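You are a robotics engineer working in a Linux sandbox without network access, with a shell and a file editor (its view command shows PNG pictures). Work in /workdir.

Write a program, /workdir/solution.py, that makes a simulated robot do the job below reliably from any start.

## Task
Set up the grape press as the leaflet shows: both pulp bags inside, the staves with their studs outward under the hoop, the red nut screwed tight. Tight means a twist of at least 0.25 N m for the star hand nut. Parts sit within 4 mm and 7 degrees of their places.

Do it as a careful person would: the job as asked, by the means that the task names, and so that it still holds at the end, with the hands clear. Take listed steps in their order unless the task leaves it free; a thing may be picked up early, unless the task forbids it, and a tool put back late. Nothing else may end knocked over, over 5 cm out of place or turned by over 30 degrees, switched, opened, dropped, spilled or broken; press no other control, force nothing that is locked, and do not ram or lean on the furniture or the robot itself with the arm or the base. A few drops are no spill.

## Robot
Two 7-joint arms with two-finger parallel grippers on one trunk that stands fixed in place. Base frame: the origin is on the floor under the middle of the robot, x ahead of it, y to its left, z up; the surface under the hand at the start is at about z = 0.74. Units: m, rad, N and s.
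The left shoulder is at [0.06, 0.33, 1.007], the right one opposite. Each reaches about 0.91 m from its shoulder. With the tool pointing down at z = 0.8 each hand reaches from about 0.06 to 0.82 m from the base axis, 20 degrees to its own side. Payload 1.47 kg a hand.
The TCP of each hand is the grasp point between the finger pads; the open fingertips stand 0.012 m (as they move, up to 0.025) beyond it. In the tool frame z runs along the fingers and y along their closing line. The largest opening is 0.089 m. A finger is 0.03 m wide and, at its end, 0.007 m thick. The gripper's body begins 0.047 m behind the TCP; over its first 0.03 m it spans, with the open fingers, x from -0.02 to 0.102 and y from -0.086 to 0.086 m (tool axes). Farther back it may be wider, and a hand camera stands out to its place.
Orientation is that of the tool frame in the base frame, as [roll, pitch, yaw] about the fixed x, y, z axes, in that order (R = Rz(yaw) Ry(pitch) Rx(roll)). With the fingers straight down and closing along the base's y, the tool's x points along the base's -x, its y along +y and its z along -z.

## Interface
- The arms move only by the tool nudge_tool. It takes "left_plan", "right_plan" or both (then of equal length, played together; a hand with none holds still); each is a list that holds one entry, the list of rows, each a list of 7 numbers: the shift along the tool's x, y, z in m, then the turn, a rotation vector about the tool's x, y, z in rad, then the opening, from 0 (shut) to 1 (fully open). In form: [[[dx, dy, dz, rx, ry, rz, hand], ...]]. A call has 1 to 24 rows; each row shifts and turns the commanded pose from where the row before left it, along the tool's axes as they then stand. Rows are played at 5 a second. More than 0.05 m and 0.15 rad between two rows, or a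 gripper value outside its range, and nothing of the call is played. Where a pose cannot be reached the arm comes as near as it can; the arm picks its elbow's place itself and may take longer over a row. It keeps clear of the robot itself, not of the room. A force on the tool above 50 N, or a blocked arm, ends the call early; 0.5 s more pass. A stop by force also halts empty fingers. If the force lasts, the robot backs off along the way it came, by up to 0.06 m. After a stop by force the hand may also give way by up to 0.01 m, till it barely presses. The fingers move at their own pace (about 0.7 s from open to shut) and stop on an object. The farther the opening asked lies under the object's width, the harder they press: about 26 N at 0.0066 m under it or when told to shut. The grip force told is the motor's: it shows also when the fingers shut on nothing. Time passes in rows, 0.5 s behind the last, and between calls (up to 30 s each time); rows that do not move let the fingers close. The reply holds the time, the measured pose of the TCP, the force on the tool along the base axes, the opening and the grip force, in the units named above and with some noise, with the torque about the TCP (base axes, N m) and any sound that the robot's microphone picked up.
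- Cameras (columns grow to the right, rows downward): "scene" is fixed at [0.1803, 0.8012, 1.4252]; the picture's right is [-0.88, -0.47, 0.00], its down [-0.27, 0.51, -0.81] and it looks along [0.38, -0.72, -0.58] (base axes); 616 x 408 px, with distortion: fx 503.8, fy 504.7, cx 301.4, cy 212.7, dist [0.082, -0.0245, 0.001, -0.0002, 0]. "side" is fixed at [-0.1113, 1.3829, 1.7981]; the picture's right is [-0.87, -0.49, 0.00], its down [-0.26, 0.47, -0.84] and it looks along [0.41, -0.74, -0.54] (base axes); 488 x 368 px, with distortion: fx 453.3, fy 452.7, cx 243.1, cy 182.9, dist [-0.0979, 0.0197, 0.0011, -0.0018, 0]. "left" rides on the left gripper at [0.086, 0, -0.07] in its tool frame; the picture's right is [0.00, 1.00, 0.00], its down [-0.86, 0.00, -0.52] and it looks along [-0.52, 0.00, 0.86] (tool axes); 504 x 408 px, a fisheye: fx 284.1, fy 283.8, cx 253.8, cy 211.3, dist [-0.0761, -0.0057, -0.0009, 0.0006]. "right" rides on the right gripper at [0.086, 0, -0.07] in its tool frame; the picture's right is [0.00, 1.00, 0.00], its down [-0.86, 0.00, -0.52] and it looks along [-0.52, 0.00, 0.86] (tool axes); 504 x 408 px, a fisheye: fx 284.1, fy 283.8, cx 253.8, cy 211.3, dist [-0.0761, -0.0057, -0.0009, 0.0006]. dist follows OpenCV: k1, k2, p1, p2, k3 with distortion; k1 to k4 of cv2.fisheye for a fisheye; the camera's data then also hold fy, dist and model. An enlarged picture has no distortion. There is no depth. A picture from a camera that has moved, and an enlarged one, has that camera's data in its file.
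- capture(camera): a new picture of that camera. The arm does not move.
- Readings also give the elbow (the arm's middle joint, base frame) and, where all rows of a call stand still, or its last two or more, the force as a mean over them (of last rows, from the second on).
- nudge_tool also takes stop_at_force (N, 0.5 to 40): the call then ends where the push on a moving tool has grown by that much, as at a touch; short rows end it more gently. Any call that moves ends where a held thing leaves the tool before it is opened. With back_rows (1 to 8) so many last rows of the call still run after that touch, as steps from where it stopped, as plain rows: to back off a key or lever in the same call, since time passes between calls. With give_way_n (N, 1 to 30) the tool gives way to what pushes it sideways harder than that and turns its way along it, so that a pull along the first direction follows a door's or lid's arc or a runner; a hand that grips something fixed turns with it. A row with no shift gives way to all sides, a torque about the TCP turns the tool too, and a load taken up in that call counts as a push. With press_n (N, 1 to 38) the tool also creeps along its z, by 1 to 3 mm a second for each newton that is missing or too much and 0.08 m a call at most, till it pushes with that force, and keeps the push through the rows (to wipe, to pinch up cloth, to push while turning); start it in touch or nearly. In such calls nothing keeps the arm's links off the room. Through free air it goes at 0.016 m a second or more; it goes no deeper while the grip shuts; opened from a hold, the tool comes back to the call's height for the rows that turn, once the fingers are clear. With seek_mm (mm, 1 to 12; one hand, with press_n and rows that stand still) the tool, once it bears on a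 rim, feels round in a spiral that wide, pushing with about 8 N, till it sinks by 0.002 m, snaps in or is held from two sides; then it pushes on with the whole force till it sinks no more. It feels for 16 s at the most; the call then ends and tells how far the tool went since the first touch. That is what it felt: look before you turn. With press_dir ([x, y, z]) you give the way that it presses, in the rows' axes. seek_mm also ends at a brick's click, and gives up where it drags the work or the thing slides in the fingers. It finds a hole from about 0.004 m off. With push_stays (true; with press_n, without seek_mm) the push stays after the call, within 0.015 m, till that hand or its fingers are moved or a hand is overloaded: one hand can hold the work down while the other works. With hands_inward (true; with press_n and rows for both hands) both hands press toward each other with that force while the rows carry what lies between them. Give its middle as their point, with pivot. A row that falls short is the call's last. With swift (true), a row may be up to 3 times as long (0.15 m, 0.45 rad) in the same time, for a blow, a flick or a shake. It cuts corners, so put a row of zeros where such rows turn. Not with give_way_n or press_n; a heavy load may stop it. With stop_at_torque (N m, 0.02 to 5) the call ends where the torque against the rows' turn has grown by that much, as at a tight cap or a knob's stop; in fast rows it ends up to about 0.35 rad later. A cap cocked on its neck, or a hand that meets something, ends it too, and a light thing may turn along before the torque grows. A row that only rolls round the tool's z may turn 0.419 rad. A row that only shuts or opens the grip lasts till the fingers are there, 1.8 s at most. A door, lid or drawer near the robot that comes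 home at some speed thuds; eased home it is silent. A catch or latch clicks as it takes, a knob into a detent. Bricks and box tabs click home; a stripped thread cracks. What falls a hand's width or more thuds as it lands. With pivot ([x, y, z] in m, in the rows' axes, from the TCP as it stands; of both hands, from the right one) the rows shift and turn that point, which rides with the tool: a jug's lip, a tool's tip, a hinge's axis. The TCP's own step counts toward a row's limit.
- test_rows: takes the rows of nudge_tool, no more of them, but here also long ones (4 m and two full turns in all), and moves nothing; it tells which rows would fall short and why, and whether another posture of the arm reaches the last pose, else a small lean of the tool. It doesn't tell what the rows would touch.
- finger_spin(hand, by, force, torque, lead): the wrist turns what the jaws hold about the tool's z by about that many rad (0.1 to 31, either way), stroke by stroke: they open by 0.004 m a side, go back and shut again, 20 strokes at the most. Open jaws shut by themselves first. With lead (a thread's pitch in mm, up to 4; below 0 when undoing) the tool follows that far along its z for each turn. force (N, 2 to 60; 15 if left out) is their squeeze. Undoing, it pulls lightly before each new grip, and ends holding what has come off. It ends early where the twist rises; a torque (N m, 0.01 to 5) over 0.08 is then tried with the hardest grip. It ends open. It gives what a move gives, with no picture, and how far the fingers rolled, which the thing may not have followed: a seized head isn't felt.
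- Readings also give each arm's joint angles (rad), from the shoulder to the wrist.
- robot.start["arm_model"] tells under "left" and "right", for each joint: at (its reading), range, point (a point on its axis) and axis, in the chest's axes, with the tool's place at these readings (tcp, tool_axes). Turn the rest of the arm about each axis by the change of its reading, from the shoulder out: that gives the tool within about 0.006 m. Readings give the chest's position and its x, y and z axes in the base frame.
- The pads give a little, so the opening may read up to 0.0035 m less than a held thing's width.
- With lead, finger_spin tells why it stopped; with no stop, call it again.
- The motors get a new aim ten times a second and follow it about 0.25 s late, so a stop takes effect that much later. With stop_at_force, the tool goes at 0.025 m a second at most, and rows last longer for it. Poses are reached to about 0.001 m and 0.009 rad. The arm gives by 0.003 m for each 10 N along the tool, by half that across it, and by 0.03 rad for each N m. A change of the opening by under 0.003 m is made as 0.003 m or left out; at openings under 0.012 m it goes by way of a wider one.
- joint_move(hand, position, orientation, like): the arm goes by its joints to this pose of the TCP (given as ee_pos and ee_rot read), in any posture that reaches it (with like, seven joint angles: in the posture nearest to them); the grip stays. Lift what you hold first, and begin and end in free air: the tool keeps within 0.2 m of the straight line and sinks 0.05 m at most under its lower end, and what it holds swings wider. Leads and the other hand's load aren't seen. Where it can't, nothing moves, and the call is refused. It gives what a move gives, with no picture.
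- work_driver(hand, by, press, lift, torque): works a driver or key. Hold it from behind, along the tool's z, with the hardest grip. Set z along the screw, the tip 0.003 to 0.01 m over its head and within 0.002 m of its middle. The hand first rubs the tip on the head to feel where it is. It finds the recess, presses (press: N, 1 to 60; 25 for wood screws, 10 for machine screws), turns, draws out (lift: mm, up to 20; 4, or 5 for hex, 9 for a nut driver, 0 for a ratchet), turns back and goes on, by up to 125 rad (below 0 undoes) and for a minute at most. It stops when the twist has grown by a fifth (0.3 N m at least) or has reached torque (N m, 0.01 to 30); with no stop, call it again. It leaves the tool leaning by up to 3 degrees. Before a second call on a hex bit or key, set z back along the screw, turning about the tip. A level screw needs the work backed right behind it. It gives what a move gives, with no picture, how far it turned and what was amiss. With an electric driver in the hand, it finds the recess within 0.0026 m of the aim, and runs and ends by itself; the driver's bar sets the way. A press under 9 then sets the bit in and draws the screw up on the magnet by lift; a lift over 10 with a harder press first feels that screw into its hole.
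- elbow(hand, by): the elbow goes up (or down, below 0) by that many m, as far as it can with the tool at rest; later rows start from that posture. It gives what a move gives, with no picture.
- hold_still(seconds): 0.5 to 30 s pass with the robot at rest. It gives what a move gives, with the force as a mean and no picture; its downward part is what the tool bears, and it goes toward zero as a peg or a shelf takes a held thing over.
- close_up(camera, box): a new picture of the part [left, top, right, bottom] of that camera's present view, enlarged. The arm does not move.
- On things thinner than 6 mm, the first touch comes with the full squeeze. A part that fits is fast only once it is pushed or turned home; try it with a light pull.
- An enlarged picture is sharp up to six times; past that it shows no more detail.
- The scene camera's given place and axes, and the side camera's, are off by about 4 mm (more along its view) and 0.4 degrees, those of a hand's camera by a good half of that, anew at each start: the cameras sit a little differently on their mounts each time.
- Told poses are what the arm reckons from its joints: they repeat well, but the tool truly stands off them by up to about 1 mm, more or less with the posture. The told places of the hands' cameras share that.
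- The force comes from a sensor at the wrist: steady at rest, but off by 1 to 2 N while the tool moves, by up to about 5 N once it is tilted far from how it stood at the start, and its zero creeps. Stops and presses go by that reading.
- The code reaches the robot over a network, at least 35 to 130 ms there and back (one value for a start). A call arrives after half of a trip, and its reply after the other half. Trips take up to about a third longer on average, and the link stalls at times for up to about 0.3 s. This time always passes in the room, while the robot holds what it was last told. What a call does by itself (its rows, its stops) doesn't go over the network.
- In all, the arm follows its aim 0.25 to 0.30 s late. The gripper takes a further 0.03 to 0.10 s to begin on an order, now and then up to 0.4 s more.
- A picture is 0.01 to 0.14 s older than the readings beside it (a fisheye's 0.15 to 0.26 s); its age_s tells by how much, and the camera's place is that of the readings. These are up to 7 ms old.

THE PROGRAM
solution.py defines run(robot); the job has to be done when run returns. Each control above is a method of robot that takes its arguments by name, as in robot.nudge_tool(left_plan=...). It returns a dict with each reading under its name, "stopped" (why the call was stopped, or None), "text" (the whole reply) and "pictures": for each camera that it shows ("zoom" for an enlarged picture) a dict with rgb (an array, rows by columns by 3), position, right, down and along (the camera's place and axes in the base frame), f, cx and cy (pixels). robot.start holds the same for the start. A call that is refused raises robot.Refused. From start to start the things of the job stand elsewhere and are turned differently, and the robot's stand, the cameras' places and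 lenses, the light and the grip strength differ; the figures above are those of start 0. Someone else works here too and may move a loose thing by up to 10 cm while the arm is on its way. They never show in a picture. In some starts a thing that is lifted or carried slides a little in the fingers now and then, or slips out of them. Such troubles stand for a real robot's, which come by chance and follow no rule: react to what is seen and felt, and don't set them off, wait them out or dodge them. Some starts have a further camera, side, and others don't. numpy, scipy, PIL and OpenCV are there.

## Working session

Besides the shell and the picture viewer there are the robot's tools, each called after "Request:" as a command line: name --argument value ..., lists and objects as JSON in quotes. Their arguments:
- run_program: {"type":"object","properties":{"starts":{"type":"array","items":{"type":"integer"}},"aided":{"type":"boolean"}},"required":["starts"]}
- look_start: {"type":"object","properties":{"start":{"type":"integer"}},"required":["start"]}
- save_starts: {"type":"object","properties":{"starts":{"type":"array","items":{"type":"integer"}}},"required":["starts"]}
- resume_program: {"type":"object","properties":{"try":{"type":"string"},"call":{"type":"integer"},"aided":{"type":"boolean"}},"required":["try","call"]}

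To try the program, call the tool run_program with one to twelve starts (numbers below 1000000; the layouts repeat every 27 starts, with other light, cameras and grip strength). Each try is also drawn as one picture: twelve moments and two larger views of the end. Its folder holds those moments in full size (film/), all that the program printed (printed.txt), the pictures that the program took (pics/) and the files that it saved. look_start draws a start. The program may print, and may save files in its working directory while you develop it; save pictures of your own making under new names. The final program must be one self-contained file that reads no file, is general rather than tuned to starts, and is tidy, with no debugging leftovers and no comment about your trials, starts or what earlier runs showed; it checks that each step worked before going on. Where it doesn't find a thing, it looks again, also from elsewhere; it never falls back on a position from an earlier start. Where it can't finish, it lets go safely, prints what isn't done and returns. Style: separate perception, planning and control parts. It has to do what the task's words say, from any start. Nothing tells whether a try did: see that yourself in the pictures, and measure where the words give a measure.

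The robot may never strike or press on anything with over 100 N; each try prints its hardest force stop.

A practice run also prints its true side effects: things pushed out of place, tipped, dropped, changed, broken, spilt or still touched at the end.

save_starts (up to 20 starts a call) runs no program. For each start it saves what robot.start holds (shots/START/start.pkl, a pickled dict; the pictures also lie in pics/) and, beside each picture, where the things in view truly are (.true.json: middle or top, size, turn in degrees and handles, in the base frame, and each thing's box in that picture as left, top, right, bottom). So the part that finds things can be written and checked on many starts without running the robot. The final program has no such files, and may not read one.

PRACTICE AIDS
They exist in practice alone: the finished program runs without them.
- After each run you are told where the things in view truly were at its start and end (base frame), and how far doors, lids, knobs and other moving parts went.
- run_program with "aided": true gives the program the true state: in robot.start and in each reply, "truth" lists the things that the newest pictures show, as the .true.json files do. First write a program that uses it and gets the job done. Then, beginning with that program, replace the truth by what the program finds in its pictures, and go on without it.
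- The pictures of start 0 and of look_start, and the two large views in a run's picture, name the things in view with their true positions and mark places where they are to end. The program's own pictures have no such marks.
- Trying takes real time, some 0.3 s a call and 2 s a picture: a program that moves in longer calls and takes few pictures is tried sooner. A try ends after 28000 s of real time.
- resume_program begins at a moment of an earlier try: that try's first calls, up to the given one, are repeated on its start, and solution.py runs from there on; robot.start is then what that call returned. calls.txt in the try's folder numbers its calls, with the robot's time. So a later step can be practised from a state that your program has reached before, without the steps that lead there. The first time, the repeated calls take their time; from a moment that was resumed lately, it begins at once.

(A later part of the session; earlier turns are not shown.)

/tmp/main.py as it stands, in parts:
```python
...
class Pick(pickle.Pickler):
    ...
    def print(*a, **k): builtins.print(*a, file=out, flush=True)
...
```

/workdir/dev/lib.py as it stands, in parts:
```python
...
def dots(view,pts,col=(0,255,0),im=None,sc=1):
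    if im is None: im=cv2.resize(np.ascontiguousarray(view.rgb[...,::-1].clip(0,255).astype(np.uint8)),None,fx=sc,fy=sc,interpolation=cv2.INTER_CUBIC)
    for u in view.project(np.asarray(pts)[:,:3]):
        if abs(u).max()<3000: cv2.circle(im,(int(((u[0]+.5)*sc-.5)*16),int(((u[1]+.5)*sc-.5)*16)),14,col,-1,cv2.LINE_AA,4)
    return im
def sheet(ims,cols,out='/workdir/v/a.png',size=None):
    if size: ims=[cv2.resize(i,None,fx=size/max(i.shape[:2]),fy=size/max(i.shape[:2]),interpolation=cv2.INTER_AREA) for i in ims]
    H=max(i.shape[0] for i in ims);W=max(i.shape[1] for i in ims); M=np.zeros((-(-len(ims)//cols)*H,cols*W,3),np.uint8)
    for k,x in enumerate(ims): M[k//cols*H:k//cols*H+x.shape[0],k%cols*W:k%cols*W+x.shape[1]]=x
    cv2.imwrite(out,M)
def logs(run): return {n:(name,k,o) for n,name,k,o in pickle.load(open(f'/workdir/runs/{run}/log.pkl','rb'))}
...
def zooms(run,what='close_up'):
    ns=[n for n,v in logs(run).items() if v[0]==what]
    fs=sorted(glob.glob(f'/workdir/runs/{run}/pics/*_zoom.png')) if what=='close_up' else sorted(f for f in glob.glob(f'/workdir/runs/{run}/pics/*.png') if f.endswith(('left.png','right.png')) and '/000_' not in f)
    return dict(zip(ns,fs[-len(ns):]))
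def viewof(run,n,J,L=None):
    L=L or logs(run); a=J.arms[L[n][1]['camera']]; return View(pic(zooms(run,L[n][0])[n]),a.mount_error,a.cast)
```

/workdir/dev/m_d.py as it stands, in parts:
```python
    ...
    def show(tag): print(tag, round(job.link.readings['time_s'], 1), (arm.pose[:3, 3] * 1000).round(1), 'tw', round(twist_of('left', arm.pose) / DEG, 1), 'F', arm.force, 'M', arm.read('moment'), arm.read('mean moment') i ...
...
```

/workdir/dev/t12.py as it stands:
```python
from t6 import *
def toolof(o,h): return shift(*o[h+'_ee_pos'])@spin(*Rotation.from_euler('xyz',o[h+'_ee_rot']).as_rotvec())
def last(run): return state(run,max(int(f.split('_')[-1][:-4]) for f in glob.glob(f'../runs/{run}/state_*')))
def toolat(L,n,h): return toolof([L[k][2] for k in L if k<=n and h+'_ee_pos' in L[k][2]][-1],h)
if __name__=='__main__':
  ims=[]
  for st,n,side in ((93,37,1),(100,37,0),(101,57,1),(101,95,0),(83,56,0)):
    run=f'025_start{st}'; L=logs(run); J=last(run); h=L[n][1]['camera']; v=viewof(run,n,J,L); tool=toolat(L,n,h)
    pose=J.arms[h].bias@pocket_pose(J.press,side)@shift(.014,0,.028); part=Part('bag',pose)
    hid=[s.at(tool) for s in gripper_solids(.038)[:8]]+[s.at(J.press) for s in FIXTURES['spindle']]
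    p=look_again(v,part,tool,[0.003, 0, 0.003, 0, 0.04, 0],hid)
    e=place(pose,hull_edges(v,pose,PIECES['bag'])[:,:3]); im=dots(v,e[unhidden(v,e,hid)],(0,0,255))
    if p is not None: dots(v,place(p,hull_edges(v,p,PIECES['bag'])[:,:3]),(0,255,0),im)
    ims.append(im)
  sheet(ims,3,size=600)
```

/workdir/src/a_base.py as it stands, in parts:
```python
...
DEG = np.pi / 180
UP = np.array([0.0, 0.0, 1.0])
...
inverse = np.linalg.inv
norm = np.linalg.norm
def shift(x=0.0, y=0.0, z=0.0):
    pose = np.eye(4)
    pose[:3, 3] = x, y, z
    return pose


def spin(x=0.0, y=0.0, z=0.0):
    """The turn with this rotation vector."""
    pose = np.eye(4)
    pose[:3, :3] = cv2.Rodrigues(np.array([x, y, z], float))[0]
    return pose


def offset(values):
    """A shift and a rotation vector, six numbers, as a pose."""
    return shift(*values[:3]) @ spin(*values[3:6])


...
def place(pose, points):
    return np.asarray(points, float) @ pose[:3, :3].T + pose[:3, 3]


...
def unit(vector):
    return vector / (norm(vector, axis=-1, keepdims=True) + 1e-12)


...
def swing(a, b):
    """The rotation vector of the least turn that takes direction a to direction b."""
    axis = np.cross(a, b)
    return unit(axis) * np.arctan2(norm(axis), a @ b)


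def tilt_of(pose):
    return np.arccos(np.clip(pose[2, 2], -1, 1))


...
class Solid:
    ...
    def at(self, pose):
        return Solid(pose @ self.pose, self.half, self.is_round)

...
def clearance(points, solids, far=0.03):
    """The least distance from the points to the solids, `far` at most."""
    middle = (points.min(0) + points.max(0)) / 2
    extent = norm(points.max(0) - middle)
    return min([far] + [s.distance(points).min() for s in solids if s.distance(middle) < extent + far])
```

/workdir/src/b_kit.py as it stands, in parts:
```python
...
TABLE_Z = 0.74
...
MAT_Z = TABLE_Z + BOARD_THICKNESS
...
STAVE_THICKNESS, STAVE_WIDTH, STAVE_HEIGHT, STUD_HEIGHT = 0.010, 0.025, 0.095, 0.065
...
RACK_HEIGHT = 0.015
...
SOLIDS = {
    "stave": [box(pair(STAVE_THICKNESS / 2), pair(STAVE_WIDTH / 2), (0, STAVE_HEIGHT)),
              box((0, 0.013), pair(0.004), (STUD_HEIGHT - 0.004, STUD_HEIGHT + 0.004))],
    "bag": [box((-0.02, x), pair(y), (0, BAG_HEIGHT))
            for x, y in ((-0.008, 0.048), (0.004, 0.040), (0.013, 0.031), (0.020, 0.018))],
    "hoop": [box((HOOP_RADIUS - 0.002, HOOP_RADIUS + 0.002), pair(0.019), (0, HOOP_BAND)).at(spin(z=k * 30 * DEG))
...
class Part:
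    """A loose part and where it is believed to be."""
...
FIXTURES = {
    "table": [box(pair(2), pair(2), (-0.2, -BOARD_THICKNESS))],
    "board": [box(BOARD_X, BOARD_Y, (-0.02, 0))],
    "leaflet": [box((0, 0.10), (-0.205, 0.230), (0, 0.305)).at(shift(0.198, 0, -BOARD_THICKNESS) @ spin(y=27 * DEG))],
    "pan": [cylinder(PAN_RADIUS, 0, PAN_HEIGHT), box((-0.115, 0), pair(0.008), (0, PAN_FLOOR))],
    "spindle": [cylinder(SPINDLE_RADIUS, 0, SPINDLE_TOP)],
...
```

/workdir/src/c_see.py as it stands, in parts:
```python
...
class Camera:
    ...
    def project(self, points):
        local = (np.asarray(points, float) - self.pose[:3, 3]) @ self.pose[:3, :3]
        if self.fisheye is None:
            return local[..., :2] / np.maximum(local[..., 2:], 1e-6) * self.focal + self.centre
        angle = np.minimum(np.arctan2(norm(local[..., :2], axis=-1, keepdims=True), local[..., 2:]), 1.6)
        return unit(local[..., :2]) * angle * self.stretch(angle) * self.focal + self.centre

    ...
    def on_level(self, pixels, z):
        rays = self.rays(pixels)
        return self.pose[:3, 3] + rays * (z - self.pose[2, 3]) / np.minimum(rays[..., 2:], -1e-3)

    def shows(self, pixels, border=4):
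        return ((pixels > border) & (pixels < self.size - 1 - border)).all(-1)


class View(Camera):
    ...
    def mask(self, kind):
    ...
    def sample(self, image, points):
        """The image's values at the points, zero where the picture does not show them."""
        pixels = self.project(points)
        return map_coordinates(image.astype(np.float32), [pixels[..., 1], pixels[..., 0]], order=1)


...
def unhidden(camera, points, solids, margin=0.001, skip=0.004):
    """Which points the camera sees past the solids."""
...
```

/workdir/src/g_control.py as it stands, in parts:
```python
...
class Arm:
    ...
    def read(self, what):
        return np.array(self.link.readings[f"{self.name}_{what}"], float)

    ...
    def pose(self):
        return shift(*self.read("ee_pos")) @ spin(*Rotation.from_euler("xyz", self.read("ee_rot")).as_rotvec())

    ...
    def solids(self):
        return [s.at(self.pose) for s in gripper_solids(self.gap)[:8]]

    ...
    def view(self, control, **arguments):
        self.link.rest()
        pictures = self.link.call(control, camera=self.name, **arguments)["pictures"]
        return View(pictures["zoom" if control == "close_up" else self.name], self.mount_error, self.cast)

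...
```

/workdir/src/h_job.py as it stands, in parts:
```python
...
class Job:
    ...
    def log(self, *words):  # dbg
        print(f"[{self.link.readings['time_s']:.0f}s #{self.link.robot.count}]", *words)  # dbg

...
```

```bash
cd /workdir; for s in 84 85 87 91 97 99; do grep -h "^[0-9]" runs/027_start$s/dbg.txt | sed "s/'name': 'press stave', //; s/'size': \[0.025, 0.018, 0.095\], //; s/, 'box.*//" | tr '\n' ' ' | sed "s/'//g; s/centre: //g; s/foot_top_z://g"; echo; done; cd dev; cat > t14.py <<'E'
from t12 import *
ims=[]
for st in (84,87,97,99):
    run=f'027_start{st}'; L=logs(run); J=last(run); Z=zooms(run)
    for r in J.found: ims.append(cv2.imread(Z[r['near'][0]]))
print(ims[0].shape); sheet(ims,5,size=390)
E
python3 t14.py
```

```text
3 {[0.527, 0.344, 0.773], yaw: 90.0, tilt: 103,  [0.75, 0.796]} 4 {[0.553, 0.128, 0.798], yaw: -87.0, tilt: 44,  [0.755, 0.841]} 10 {[0.631, 0.221, 0.796], yaw: -84.0, tilt: 44,  [0.752, 0.839]} 
3 {[0.576, 0.294, 0.773], yaw: 90.0, tilt: 103,  [0.75, 0.795]} 4 {[0.605, 0.086, 0.797], yaw: -90.0, tilt: 39,  [0.755, 0.84]} 10 {[0.686, 0.173, 0.8], yaw: -90.0, tilt: 34,  [0.753, 0.846]} 
3 {[0.577, 0.292, 0.773], yaw: 90.0, tilt: 103,  [0.751, 0.796]} 4 {[0.603, 0.08, 0.797], yaw: -87.0, tilt: 43,  [0.755, 0.84]} 10 {[0.658, 0.187, 0.798], yaw: -84.0, tilt: 45,  [0.755, 0.841]} 
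3 {[0.578, 0.292, 0.773], yaw: 90.0, tilt: 103,  [0.751, 0.796]} 4 {[0.604, 0.085, 0.796], yaw: -90.0, tilt: 42,  [0.755, 0.837]} 10 {[0.658, 0.188, 0.798], yaw: -83.0, tilt: 45,  [0.755, 0.84]} 
3 {[0.544, 0.494, 0.761], yaw: -153.0, tilt: 91,  [0.746, 0.777]} 4 {[0.639, 0.287, 0.813], yaw: -90.0, tilt: 0,  [0.766, 0.861]} 10 {[0.692, 0.4, 0.813], yaw: -91.0, tilt: 0,  [0.766, 0.861]} 0 {[0.678, 0.155, 0.791], yaw: -161.0, tilt: 77,  [0.77, 0.811]} 1 {[0.421, 0.014, 0.752], yaw: -25.0, tilt: 90,  [0.74, 0.765]} 
3 {[0.506, 0.46, 0.761], yaw: -175.0, tilt: 90,  [0.746, 0.775]} 4 {[0.553, 0.225, 0.798], yaw: -82.0, tilt: 44,  [0.755, 0.84]} 10 {[0.634, 0.352, 0.813], yaw: -91.0, tilt: 0,  [0.766, 0.861]} 
(504, 504, 3)
```

View /workdir/v/a.png

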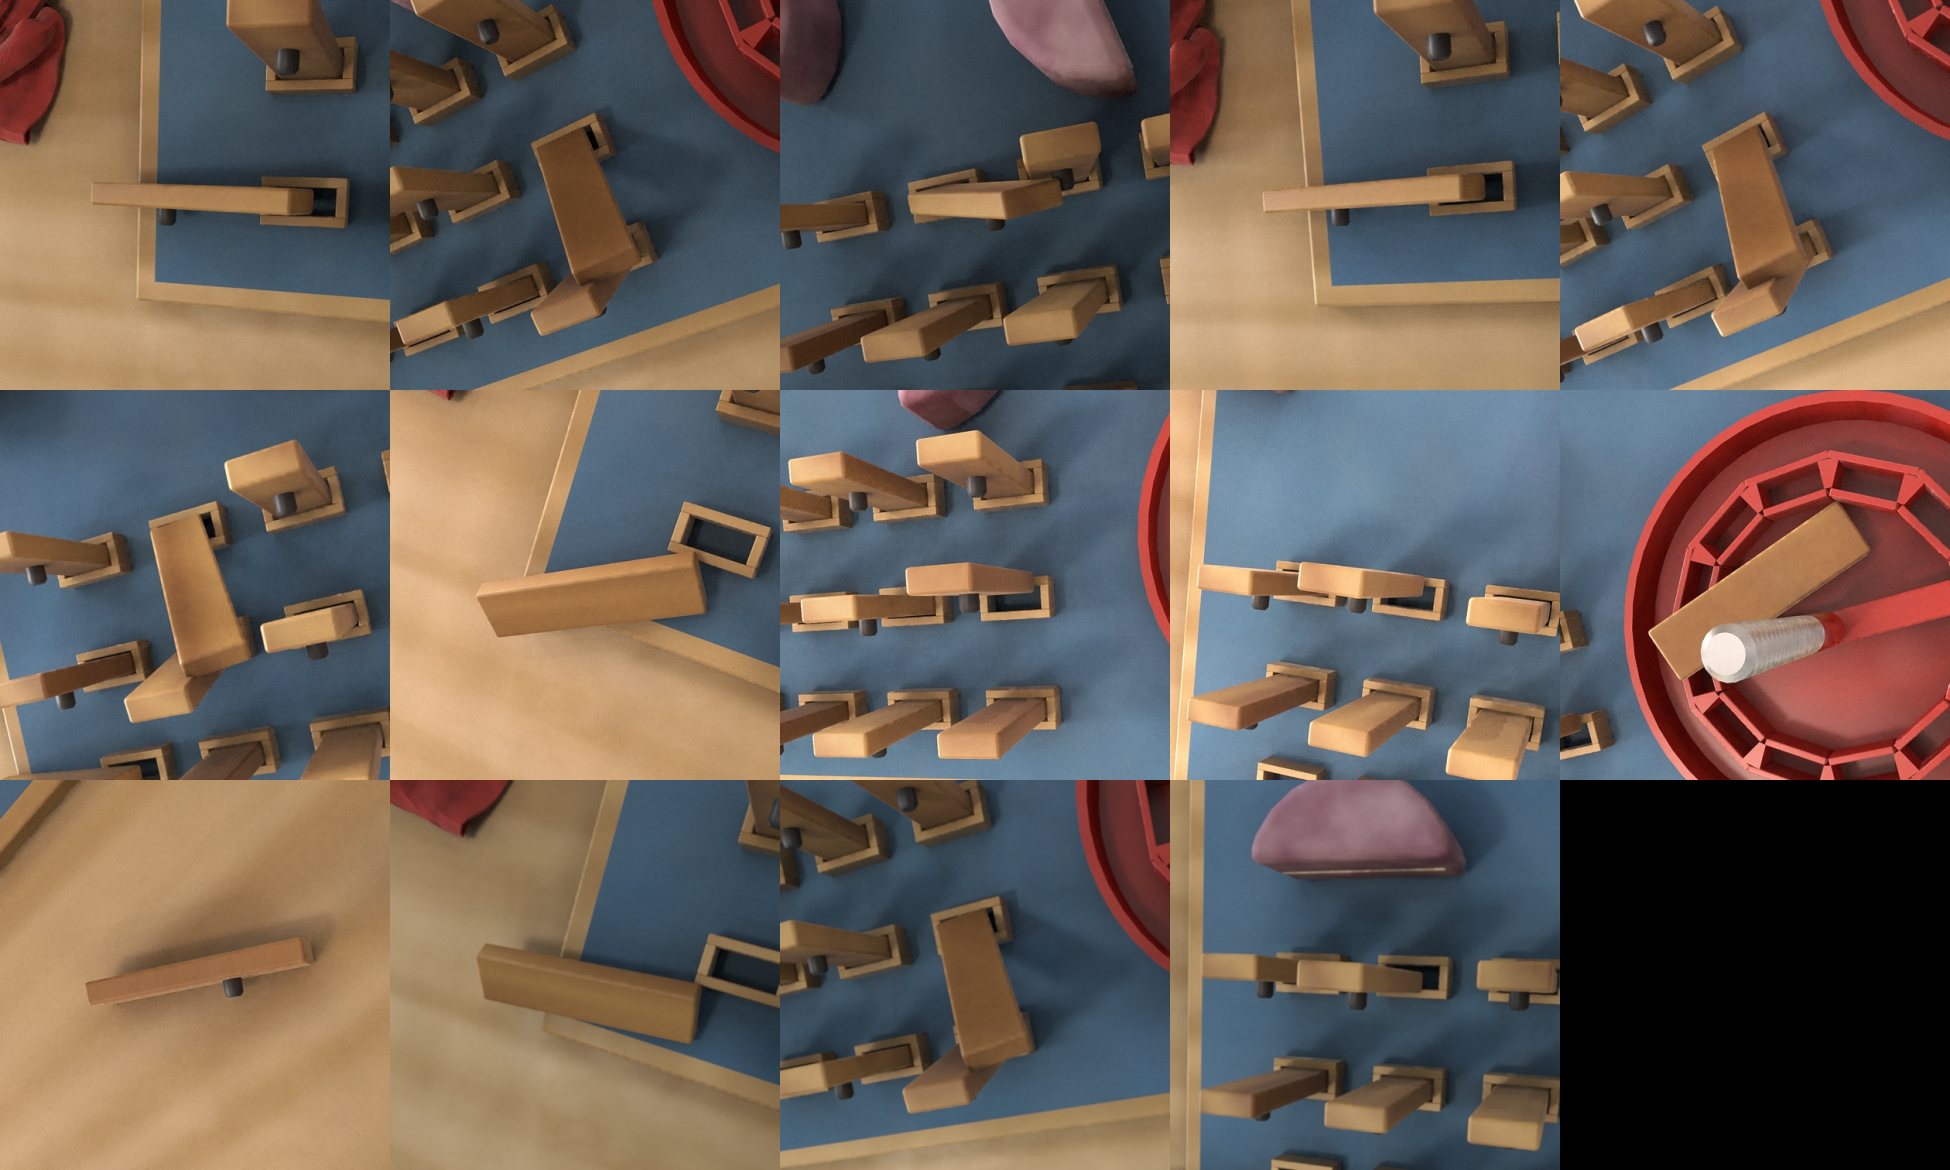

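```bash
cd /workdir
python3 -c "
import cv2; print(cv2.__version__, cv2.createLineSegmentDetector)"
cat > src/d_see2a.py <<'E'

# ------------------------------------------------------------------ staves that lie anyhow

EDGE_BINS = 18
STAVE_HALF = SOLIDS["stave"][0].half
BOX_SIGNS = np.array(list(itertools.product((-1, 1), repeat=3)))
BOX_EDGES = np.array([(a, b) for a, b in itertools.combinations(range(8), 2) if (BOX_SIGNS[a] != BOX_SIGNS[b]).sum() == 1])


class Sketch:
    """The straight edges of a view."""

    def __init__(self, view):
        self.view, logs = view, np.log(view.rgb + 10)
        right, down = (cv2.Sobel(logs, cv2.CV_32F, *order) / 8 for order in ((1, 0), (0, 1)))
        x, y = np.meshgrid(*2 * [np.arange(-6, 7)])
        layers = []
        for angle in np.arange(EDGE_BINS) * np.pi / EDGE_BINS:
            c, s = np.float32(np.cos(angle)), np.float32(np.sin(angle))
            line = np.exp(-(c * y - s * x) ** 2 * 2 - (c * x + s * y) ** 2 / 24).astype(np.float32)
            across, along = (norm(cv2.filter2D(slope, -1, line / line.sum()), axis=2)
                             for slope in (c * down - s * right, c * right + s * down))
            beside = (np.abs(c * x + s * y) < 0.6) & (np.hypot(x, y) < 2.5)
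            ridge = np.clip((across - 2 * along - 0.003) / 0.008, 0, 1) * (across >= cv2.dilate(across, beside.astype(np.uint8)))
            layers.append(np.max([share * cv2.dilate(ridge, np.ones((n, n))) for n, share in ((1, 1), (3, 0.9), (5, 0.6))], 0))
        self.field = np.array(layers)
        shades = [90 * (logs[..., 0] - 3), 128 + 120 * (logs[..., 0] - logs[..., 2] - 0.3)]
        found = [cv2.createLineSegmentDetector().detect(np.clip(shade, 0, 255).astype(np.uint8))[0] for shade in shades]
        self.segments = np.vstack([lines for lines in found if lines is not None] + [np.zeros((0, 1, 4))]).reshape(-1, 2, 2)

    def support(self, ends, count=8):
        """How much of each line in space, given by its ends, runs along edges."""
        start, end = np.moveaxis(self.view.project(ends), -2, 0)
        way = end - start
        layer = np.round(np.arctan2(way[..., 1], way[..., 0]) / np.pi * EDGE_BINS).astype(int) % EDGE_BINS
        pixels = start[..., None, :] + way[..., None, :] * ((np.arange(count) + 0.7) / (count + 0.4))[:, None]
        x, y = np.moveaxis(np.clip(pixels.round().astype(int), 0, self.view.size - 1), -1, 0)
        return (self.field[layer[..., None], y, x] * self.view.shows(pixels, 2)).mean(-1)


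def long_edges(sketches):
    """Lines in space, no longer than a stave, that all the views show as edges."""
    heights, found = np.arange(TABLE_Z - 0.002, MAT_Z + 0.14, 0.002)[:, None], []
    for sketch in sketches:
        for segment in sketch.segments:
            starts, ends = (sketch.view.on_level(pixel, heights) for pixel in segment)
            lines = np.stack(np.broadcast_arrays(starts[:, None], ends[None]), 2).reshape(-1, 2, 3)
            lengths = norm(lines[:, 1] - lines[:, 0], axis=1)
            lines = lines[(lengths > 0.03) & (lengths < STAVE_HEIGHT + 0.003)]
            if len(lines) and norm(segment[1] - segment[0]) > 0.06 * sketch.view.focal[0]:
                support = np.min([other.support(lines, 12) for other in sketches if other is not sketch], 0)
                found += [lines[support.argmax()]] if support.max() > 0.5 else []
    return found


def boxes_along(line):
    """Poses of the middles of all stave-sized boxes that have this line on a long edge."""
    length = norm(line[1] - line[0])
    frame = shift(*line.mean(0)) @ spin(*swing(UP, unit(line[1] - line[0])))
    spare = max(STAVE_HEIGHT - length, 0) / 2
    rolls = np.array([frame @ spin(z=roll) for roll in np.arange(0, 360, 6) * DEG])
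    middles = np.array([shift(STAVE_HALF[0] - 0.0003, side * (STAVE_HALF[1] - 0.0003), slide)
                        for side in (1, -1) for slide in np.linspace(-spare, spare, int(spare / 0.0012) + 1)])
    return (rolls[:, None] @ middles).reshape(-1, 4, 4)


def box_support(sketches, poses):
    """How much of the edges of stave-sized boxes the views show."""
    corners = (BOX_SIGNS * (STAVE_HALF - 0.0003)) @ np.swapaxes(poses[:, :3, :3], 1, 2) + poses[:, None, :3, 3]
    sides = BOX_SIGNS[BOX_EDGES].mean(1)
    total = weight = 0
    for sketch in sketches:
        eyes = np.einsum("nij,ni->nj", poses[:, :3, :3], sketch.view.pose[:3, 3] - poses[:, :3, 3])
        facing = (eyes[:, None] * sides > STAVE_HALF).sum(2)
        weights = np.array([0, 1, 0.5])[facing] * np.where(sides[:, 2] == 0, 1, 0.4)
        total, weight = total + (weights * sketch.support(corners[:, BOX_EDGES], 6)).sum(1), weight + weights.sum(1)
    return total / weight
E
cd dev; cat > t15.py <<'E'
from t12 import *
def drawbox(im,v,pose,col):
    c=v.project(place(pose,BOX_SIGNS*STAVE_HALF))
    for a,b in BOX_EDGES: cv2.line(im,tuple((c[a]*16).astype(int)),tuple((c[b]*16).astype(int)),col,1,cv2.LINE_AA,4)
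def cases(sts=(84,85,87,91,97,99)):
    for st in sts:
        run=f'027_start{st}'; L=logs(run); J=last(run)
        for r in J.found: yield st,J,r,[viewof(run,n,J,L) for n in r['near']]
if __name__=='__main__':
  ims=[]
  for st,J,r,V in cases((84,97,99)):
    t=time.time(); S=[Sketch(v) for v in V]; t1=time.time(); E=long_edges(S); t2=time.time()
    best=[]
    for e in E:
        P=boxes_along(e); s=box_support(S,P); best.append((s.max(),P[s.argmax()]))
    best.sort(key=lambda b:-b[0]); keep=[]
    for s,p in best:
        if all(norm(p[:3,3]-q[:3,3])>0.015 for _,q in keep): keep.append((s,p))
    c=np.array(r['truth']['centre'])
    print(st,r['i'],len(E),round(t1-t,1),round(t2-t1,1),round(time.time()-t2,1),[(round(s,2),round(1000*norm(p[:3,3]-c))) for s,p in keep[:7]])
    im=(V[0].rgb[...,::-1]*1.2).clip(0,255).astype(np.uint8).copy()
    for s,p in keep[:6]: drawbox(im,V[0],p,(0,255,0) if s>0.55 else (0,0,255))
    ims.append(im)
  ims.append(cv2.cvtColor((S[0].field.max(0)*255).astype(np.uint8),cv2.COLOR_GRAY2BGR))
  sheet(ims,4,size=480)
E
python3 t15.py | sed 's/np.float[0-9]*//g'
```

```text
4.12.0 <built-in function createLineSegmentDetector>
84 3 70 2.9 0.3 2.7 [((0.64), 19), ((0.61), 32), ((0.6), 16), ((0.6), 40), ((0.58), 42), ((0.58), 59), ((0.57), 33)]
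84 4 127 2.8 0.6 4.2 [((0.85), 2), ((0.64), 68), ((0.59), 46), ((0.58), 98), ((0.57), 36), ((0.57), 70), ((0.56), 57)]
84 10 120 2.8 0.5 3.9 [((0.73), 8), ((0.69), 52), ((0.69), 53), ((0.66), 55), ((0.63), 8), ((0.62), 50), ((0.58), 69)]
97 3 68 2.9 0.3 2.1 [((0.76), 2), ((0.6), 59), ((0.54), 54), ((0.5), 52), ((0.5), 29), ((0.46), 56), ((0.45), 78)]
97 4 160 2.9 0.7 5.6 [((0.72), 59), ((0.7), 53), ((0.68), 79), ((0.65), 47), ((0.63), 58), ((0.62), 56), ((0.6), 58)]
97 10 111 3.0 0.6 3.6 [((0.76), 77), ((0.71), 8), ((0.7), 57), ((0.65), 73), ((0.62), 71), ((0.61), 81), ((0.59), 63)]
97 0 233 3.0 1.0 9.0 [((0.73), 7), ((0.57), 64), ((0.56), 29), ((0.56), 46), ((0.56), 66), ((0.55), 64), ((0.54), 56)]
97 1 10 2.9 0.1 0.3 [((0.73), 4), ((0.53), 35)]
99 3 54 2.9 0.2 1.5 [((0.8), 3), ((0.54), 62), ((0.51), 49), ((0.49), 66), ((0.45), 32), ((0.45), 68), ((0.43), 61)]
99 4 122 2.9 0.6 4.1 [((0.8), 3), ((0.52), 102), ((0.49), 46), ((0.49), 62), ((0.49), 38), ((0.49), 37), ((0.48), 62)]
99 10 115 2.9 0.6 3.6 [((0.79), 69), ((0.77), 53), ((0.68), 61), ((0.62), 57), ((0.61), 58), ((0.59), 69), ((0.59), 11)]
```

View /workdir/v/a.png

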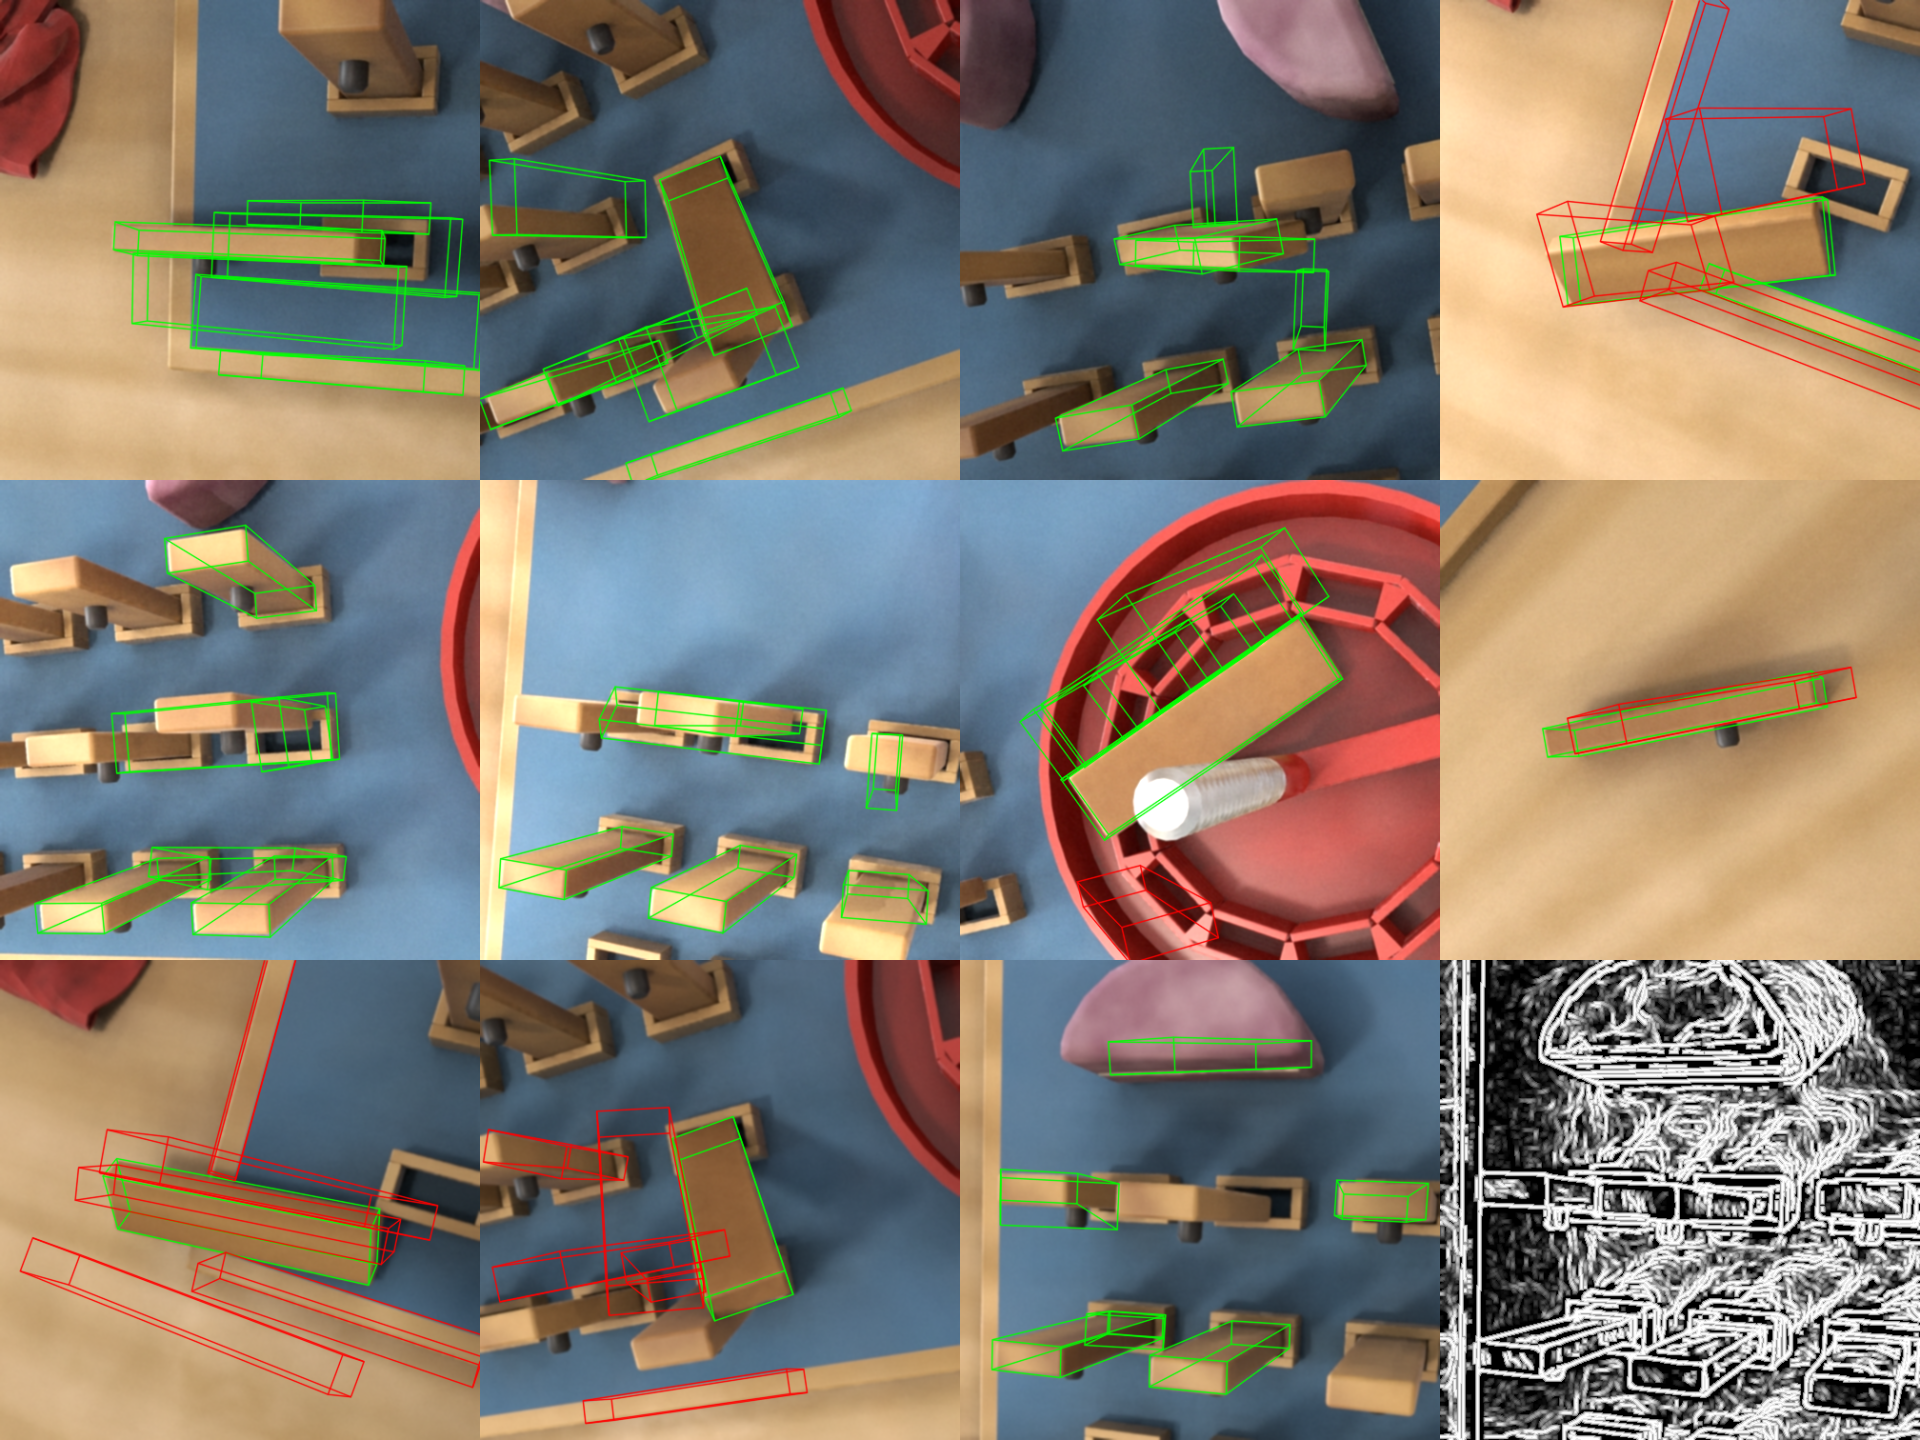

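```bash
cd /workdir; python3 - <<'E'
p='src/d_see2a.py'; s=open(p).read()
s=s.replace('''            ridge = np.clip((across - 2 * along - 0.003) / 0.008, 0, 1) * (across >= cv2.dilate(across, beside.astype(np.uint8)))
''','''            ridge = np.clip((across - 2 * along - 2 * np.median(across)) / 0.012, 0, 1)
            ridge *= across >= cv2.dilate(across, beside.astype(np.uint8))
''')
s=s.replace('''        self.field = np.array(layers)
''','''        self.field = np.array(layers)
        self.wood = cv2.dilate(view.mask("stave").astype(np.uint8), np.ones((3, 3)))
''')
a=s.index("def box_support")
s=s[:a]+'''def box_support(sketches, poses):
    """How well the views show the edges and the wood of stave-sized boxes, given by their middles."""
    def placed(points):
        return (points * STAVE_HALF) @ np.swapaxes(poses[:, :3, :3], 1, 2) + poses[:, None, :3, 3]

    edges, sides = placed(BOX_SIGNS * (1 - 0.0003 / STAVE_HALF))[:, BOX_EDGES], BOX_SIGNS[BOX_EDGES].mean(1)
    inside = placed(np.array(list(itertools.product((-0.6, 0.6), (-0.8, 0.8), (-0.9, -0.45, 0, 0.45, 0.9)))))
    total = weight = wood = 0
    for sketch in sketches:
        eyes = np.einsum("nij,ni->nj", poses[:, :3, :3], sketch.view.pose[:3, 3] - poses[:, :3, 3])
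        facing = (eyes[:, None] * sides > STAVE_HALF).sum(2)
        weights = np.array([0, 1, 0.5])[facing] * np.where(sides[:, 2] == 0, 1, 0.5)
        total, weight = total + (weights * sketch.support(edges, 6)).sum(1), weight + weights.sum(1)
        wood += sketch.view.sample(sketch.wood, inside).mean(1) / len(sketches)
    return total / weight * wood


def best_box(sketches, frame, pose, spread, rounds=7):
    """The box that the views show best near this one, and its support.
    `spread` tells how far to search along and about the axes of a frame."""
    draw, within = np.random.default_rng(0), inverse(frame) @ pose
    middle, spread = np.zeros((1, 6)), np.array(spread, float)
    for _ in range(rounds):
        values = np.vstack([middle, middle[draw.integers(len(middle), size=300)] + draw.normal(size=(300, 6)) * spread])
        poses = np.tile(np.eye(4), (len(values), 1, 1))
        poses[:, :3, :3], poses[:, :3, 3] = Rotation.from_rotvec(values[:, 3:]).as_matrix(), values[:, :3]
        support = box_support(sketches, frame @ poses @ within)
        middle, spread = values[np.argsort(-support)[:12]], spread * 0.6
    return frame @ offset(middle[0]) @ within, support.max()


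def settle_stave(sketches, pose):
    """How a stave stands that may have been rocked in its holder; and how well that fits."""
    half = shift(z=STAVE_HEIGHT / 2)
    found, support = best_box(sketches, pose @ shift(z=RACK_HEIGHT / 2), pose @ half, [0.0004, 0.0004, 0, 0.04, 0.08, 0.02])
    return found @ inverse(half), support


def with_stud(views, middle, foot):
    """The stave that fills a box, turned as its dark stud shows, or else with its foot toward a point."""
    def evidence(pose):
        stud, body, marks = place(pose, [[x, 0, STUD_HEIGHT] for x in (0.008, 0.010, 0.012)]), SOLIDS["stave"][0].at(pose), []
        for view in views:
            grey = (np.abs(view.warm) < 0.17) & (view.cool < 0.10) & (view.cool > -0.25)
            marks += list(view.sample(grey, stud)[unhidden(view, stud, [body], 0.0015)] - 0.4)
        return sum(marks) / (len(marks) + 2) - norm((pose[:3, 3] - foot)[:2])

    return max((middle @ spin(x=flip) @ spin(z=turn) @ shift(z=-STAVE_HEIGHT / 2)
                for flip, turn in itertools.product((0, np.pi), repeat=2)), key=evidence)


def find_stave(sketches, solids):
    """The middle of the stave-like box that three views show best outside the solids; and its support."""
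    def is_free(pose):
        return clearance(place(pose, np.linspace(-0.04, 0.04, 17)[:, None] * UP), solids) > 0.0015

    found = []
    for line in long_edges(sketches):
        poses = boxes_along(line)
        support = box_support(sketches, poses)
        found += [(poses[k], support[k]) for k in np.argsort(-support)[:1]]
    starts = []
    for pose, _ in sorted(found, key=lambda one: -one[1]):
        if len(starts) < 10 and is_free(pose) and all(norm((pose - other)[:3, 3]) > 0.003 for other in starts):
            starts.append(pose)
    fits = [best_box(sketches, pose, pose, [0.0012, 0.0012, 0.002, 0.025, 0.025, 0.1]) for pose in starts]
    return max([(None, 0.0)] + [fit for fit in fits if is_free(fit[0])], key=lambda fit: fit[1])
'''
open(p,'w').write(s)
E
cd dev; cat > t16.py <<'E'
from t15 import *
ims=[]
for st,J,r,V in cases((84,87,97,99)):
    t=time.time(); S=[Sketch(v) for v in V]; gone=[q['i'] for q in J.found[:J.found.index(r)+1]]
    im=(V[0].rgb[...,::-1]*1.2).clip(0,255).astype(np.uint8).copy(); known=[]; sc=[]
    for i,s in enumerate(J.rack):
        if i in gone: continue
        pose=s.pose
        if all(v.shows(v.project(s.corners())).all() for v in V):
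            pose,q=settle_stave(S,s.pose); sc.append((round(q,2),round(tilt_of(pose)/DEG))); drawbox(im,V[0],pose@shift(z=.0475),(255,255,0))
        known+=Part('stave',pose).solids()[:1]
    p,s=find_stave(S,known+[x.at(J.press) for x in FIXTURES['table']+FIXTURES['board']])
    c=np.array(r['truth']['centre'])
    if p is not None:
        p=with_stud(V,p,r['where']); m=place(p,[.004,0,.0475]); drawbox(im,V[0],p@shift(z=.0475),(0,255,0)); dots(V[0],place(p,[[x,0,.065] for x in (.005,.007,.009,.011,.013)]),(0,0,255),im)
        print(st,r['i'],round(s,2),((m-c)*1000).round(1),round(tilt_of(p)/DEG),r['truth']['tilt'],sc,round(time.time()-t))
    ims.append(im)
ims.append(cv2.cvtColor((S[0].field.max(0)*255).astype(np.uint8),cv2.COLOR_GRAY2BGR))
sheet(ims,5,size=390)
E
python3 t16.py | sed 's/np.float[0-9]*//g'
```

```text
84 3 0.86 [-1.9 -0.2 -1.8] 103 103 [] 7
84 4 0.89 [-0.9  0.1 -0.2] 44 44 [((0.62), 9), ((0.86), 1)] 9
84 10 0.88 [-1.4  0.1  1. ] 43 44 [((0.84), 1), ((0.8), 1), ((0.43), 5)] 9
87 3 0.82 [-1.3 -0.7  0. ] 100 103 [] 7
87 4 0.83 [-0.6 -0.8 -0.5] 43 43 [((0.58), 10), ((0.83), 1)] 10
87 10 0.91 [-0.6 -0.6 -0.7] 45 45 [((0.61), 10), ((0.8), 0)] 10
97 3 0.78 [-1.5 -0.2 -2.5] 92 91 [] 6
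97 4 0.85 [-62.5  -1.9 -13.2] 178 0 [((0.81), 0), ((0.79), 1), ((0.78), 1)] 10
97 10 0.78 [ 0.4 -1.  -7.1] 4 0 [((0.7), 2), ((0.78), 1), ((0.7), 0)] 8
97 0 0.82 [0.1 0.2 0.1] 76 77 [] 15
97 1 0.84 [-0.6 -0.7 -1.2] 91 90 [] 3
99 3 0.88 [-0.5 -2.  -2.9] 90 90 [] 5
99 4 0.87 [-1.3 -2.  -2.6] 44 44 [((0.67), 9)] 8
99 10 0.7 [ 6.5 -6.9 25.8] 21 0 [((0.78), 1), ((0.81), 1), ((0.65), 1)] 8
```

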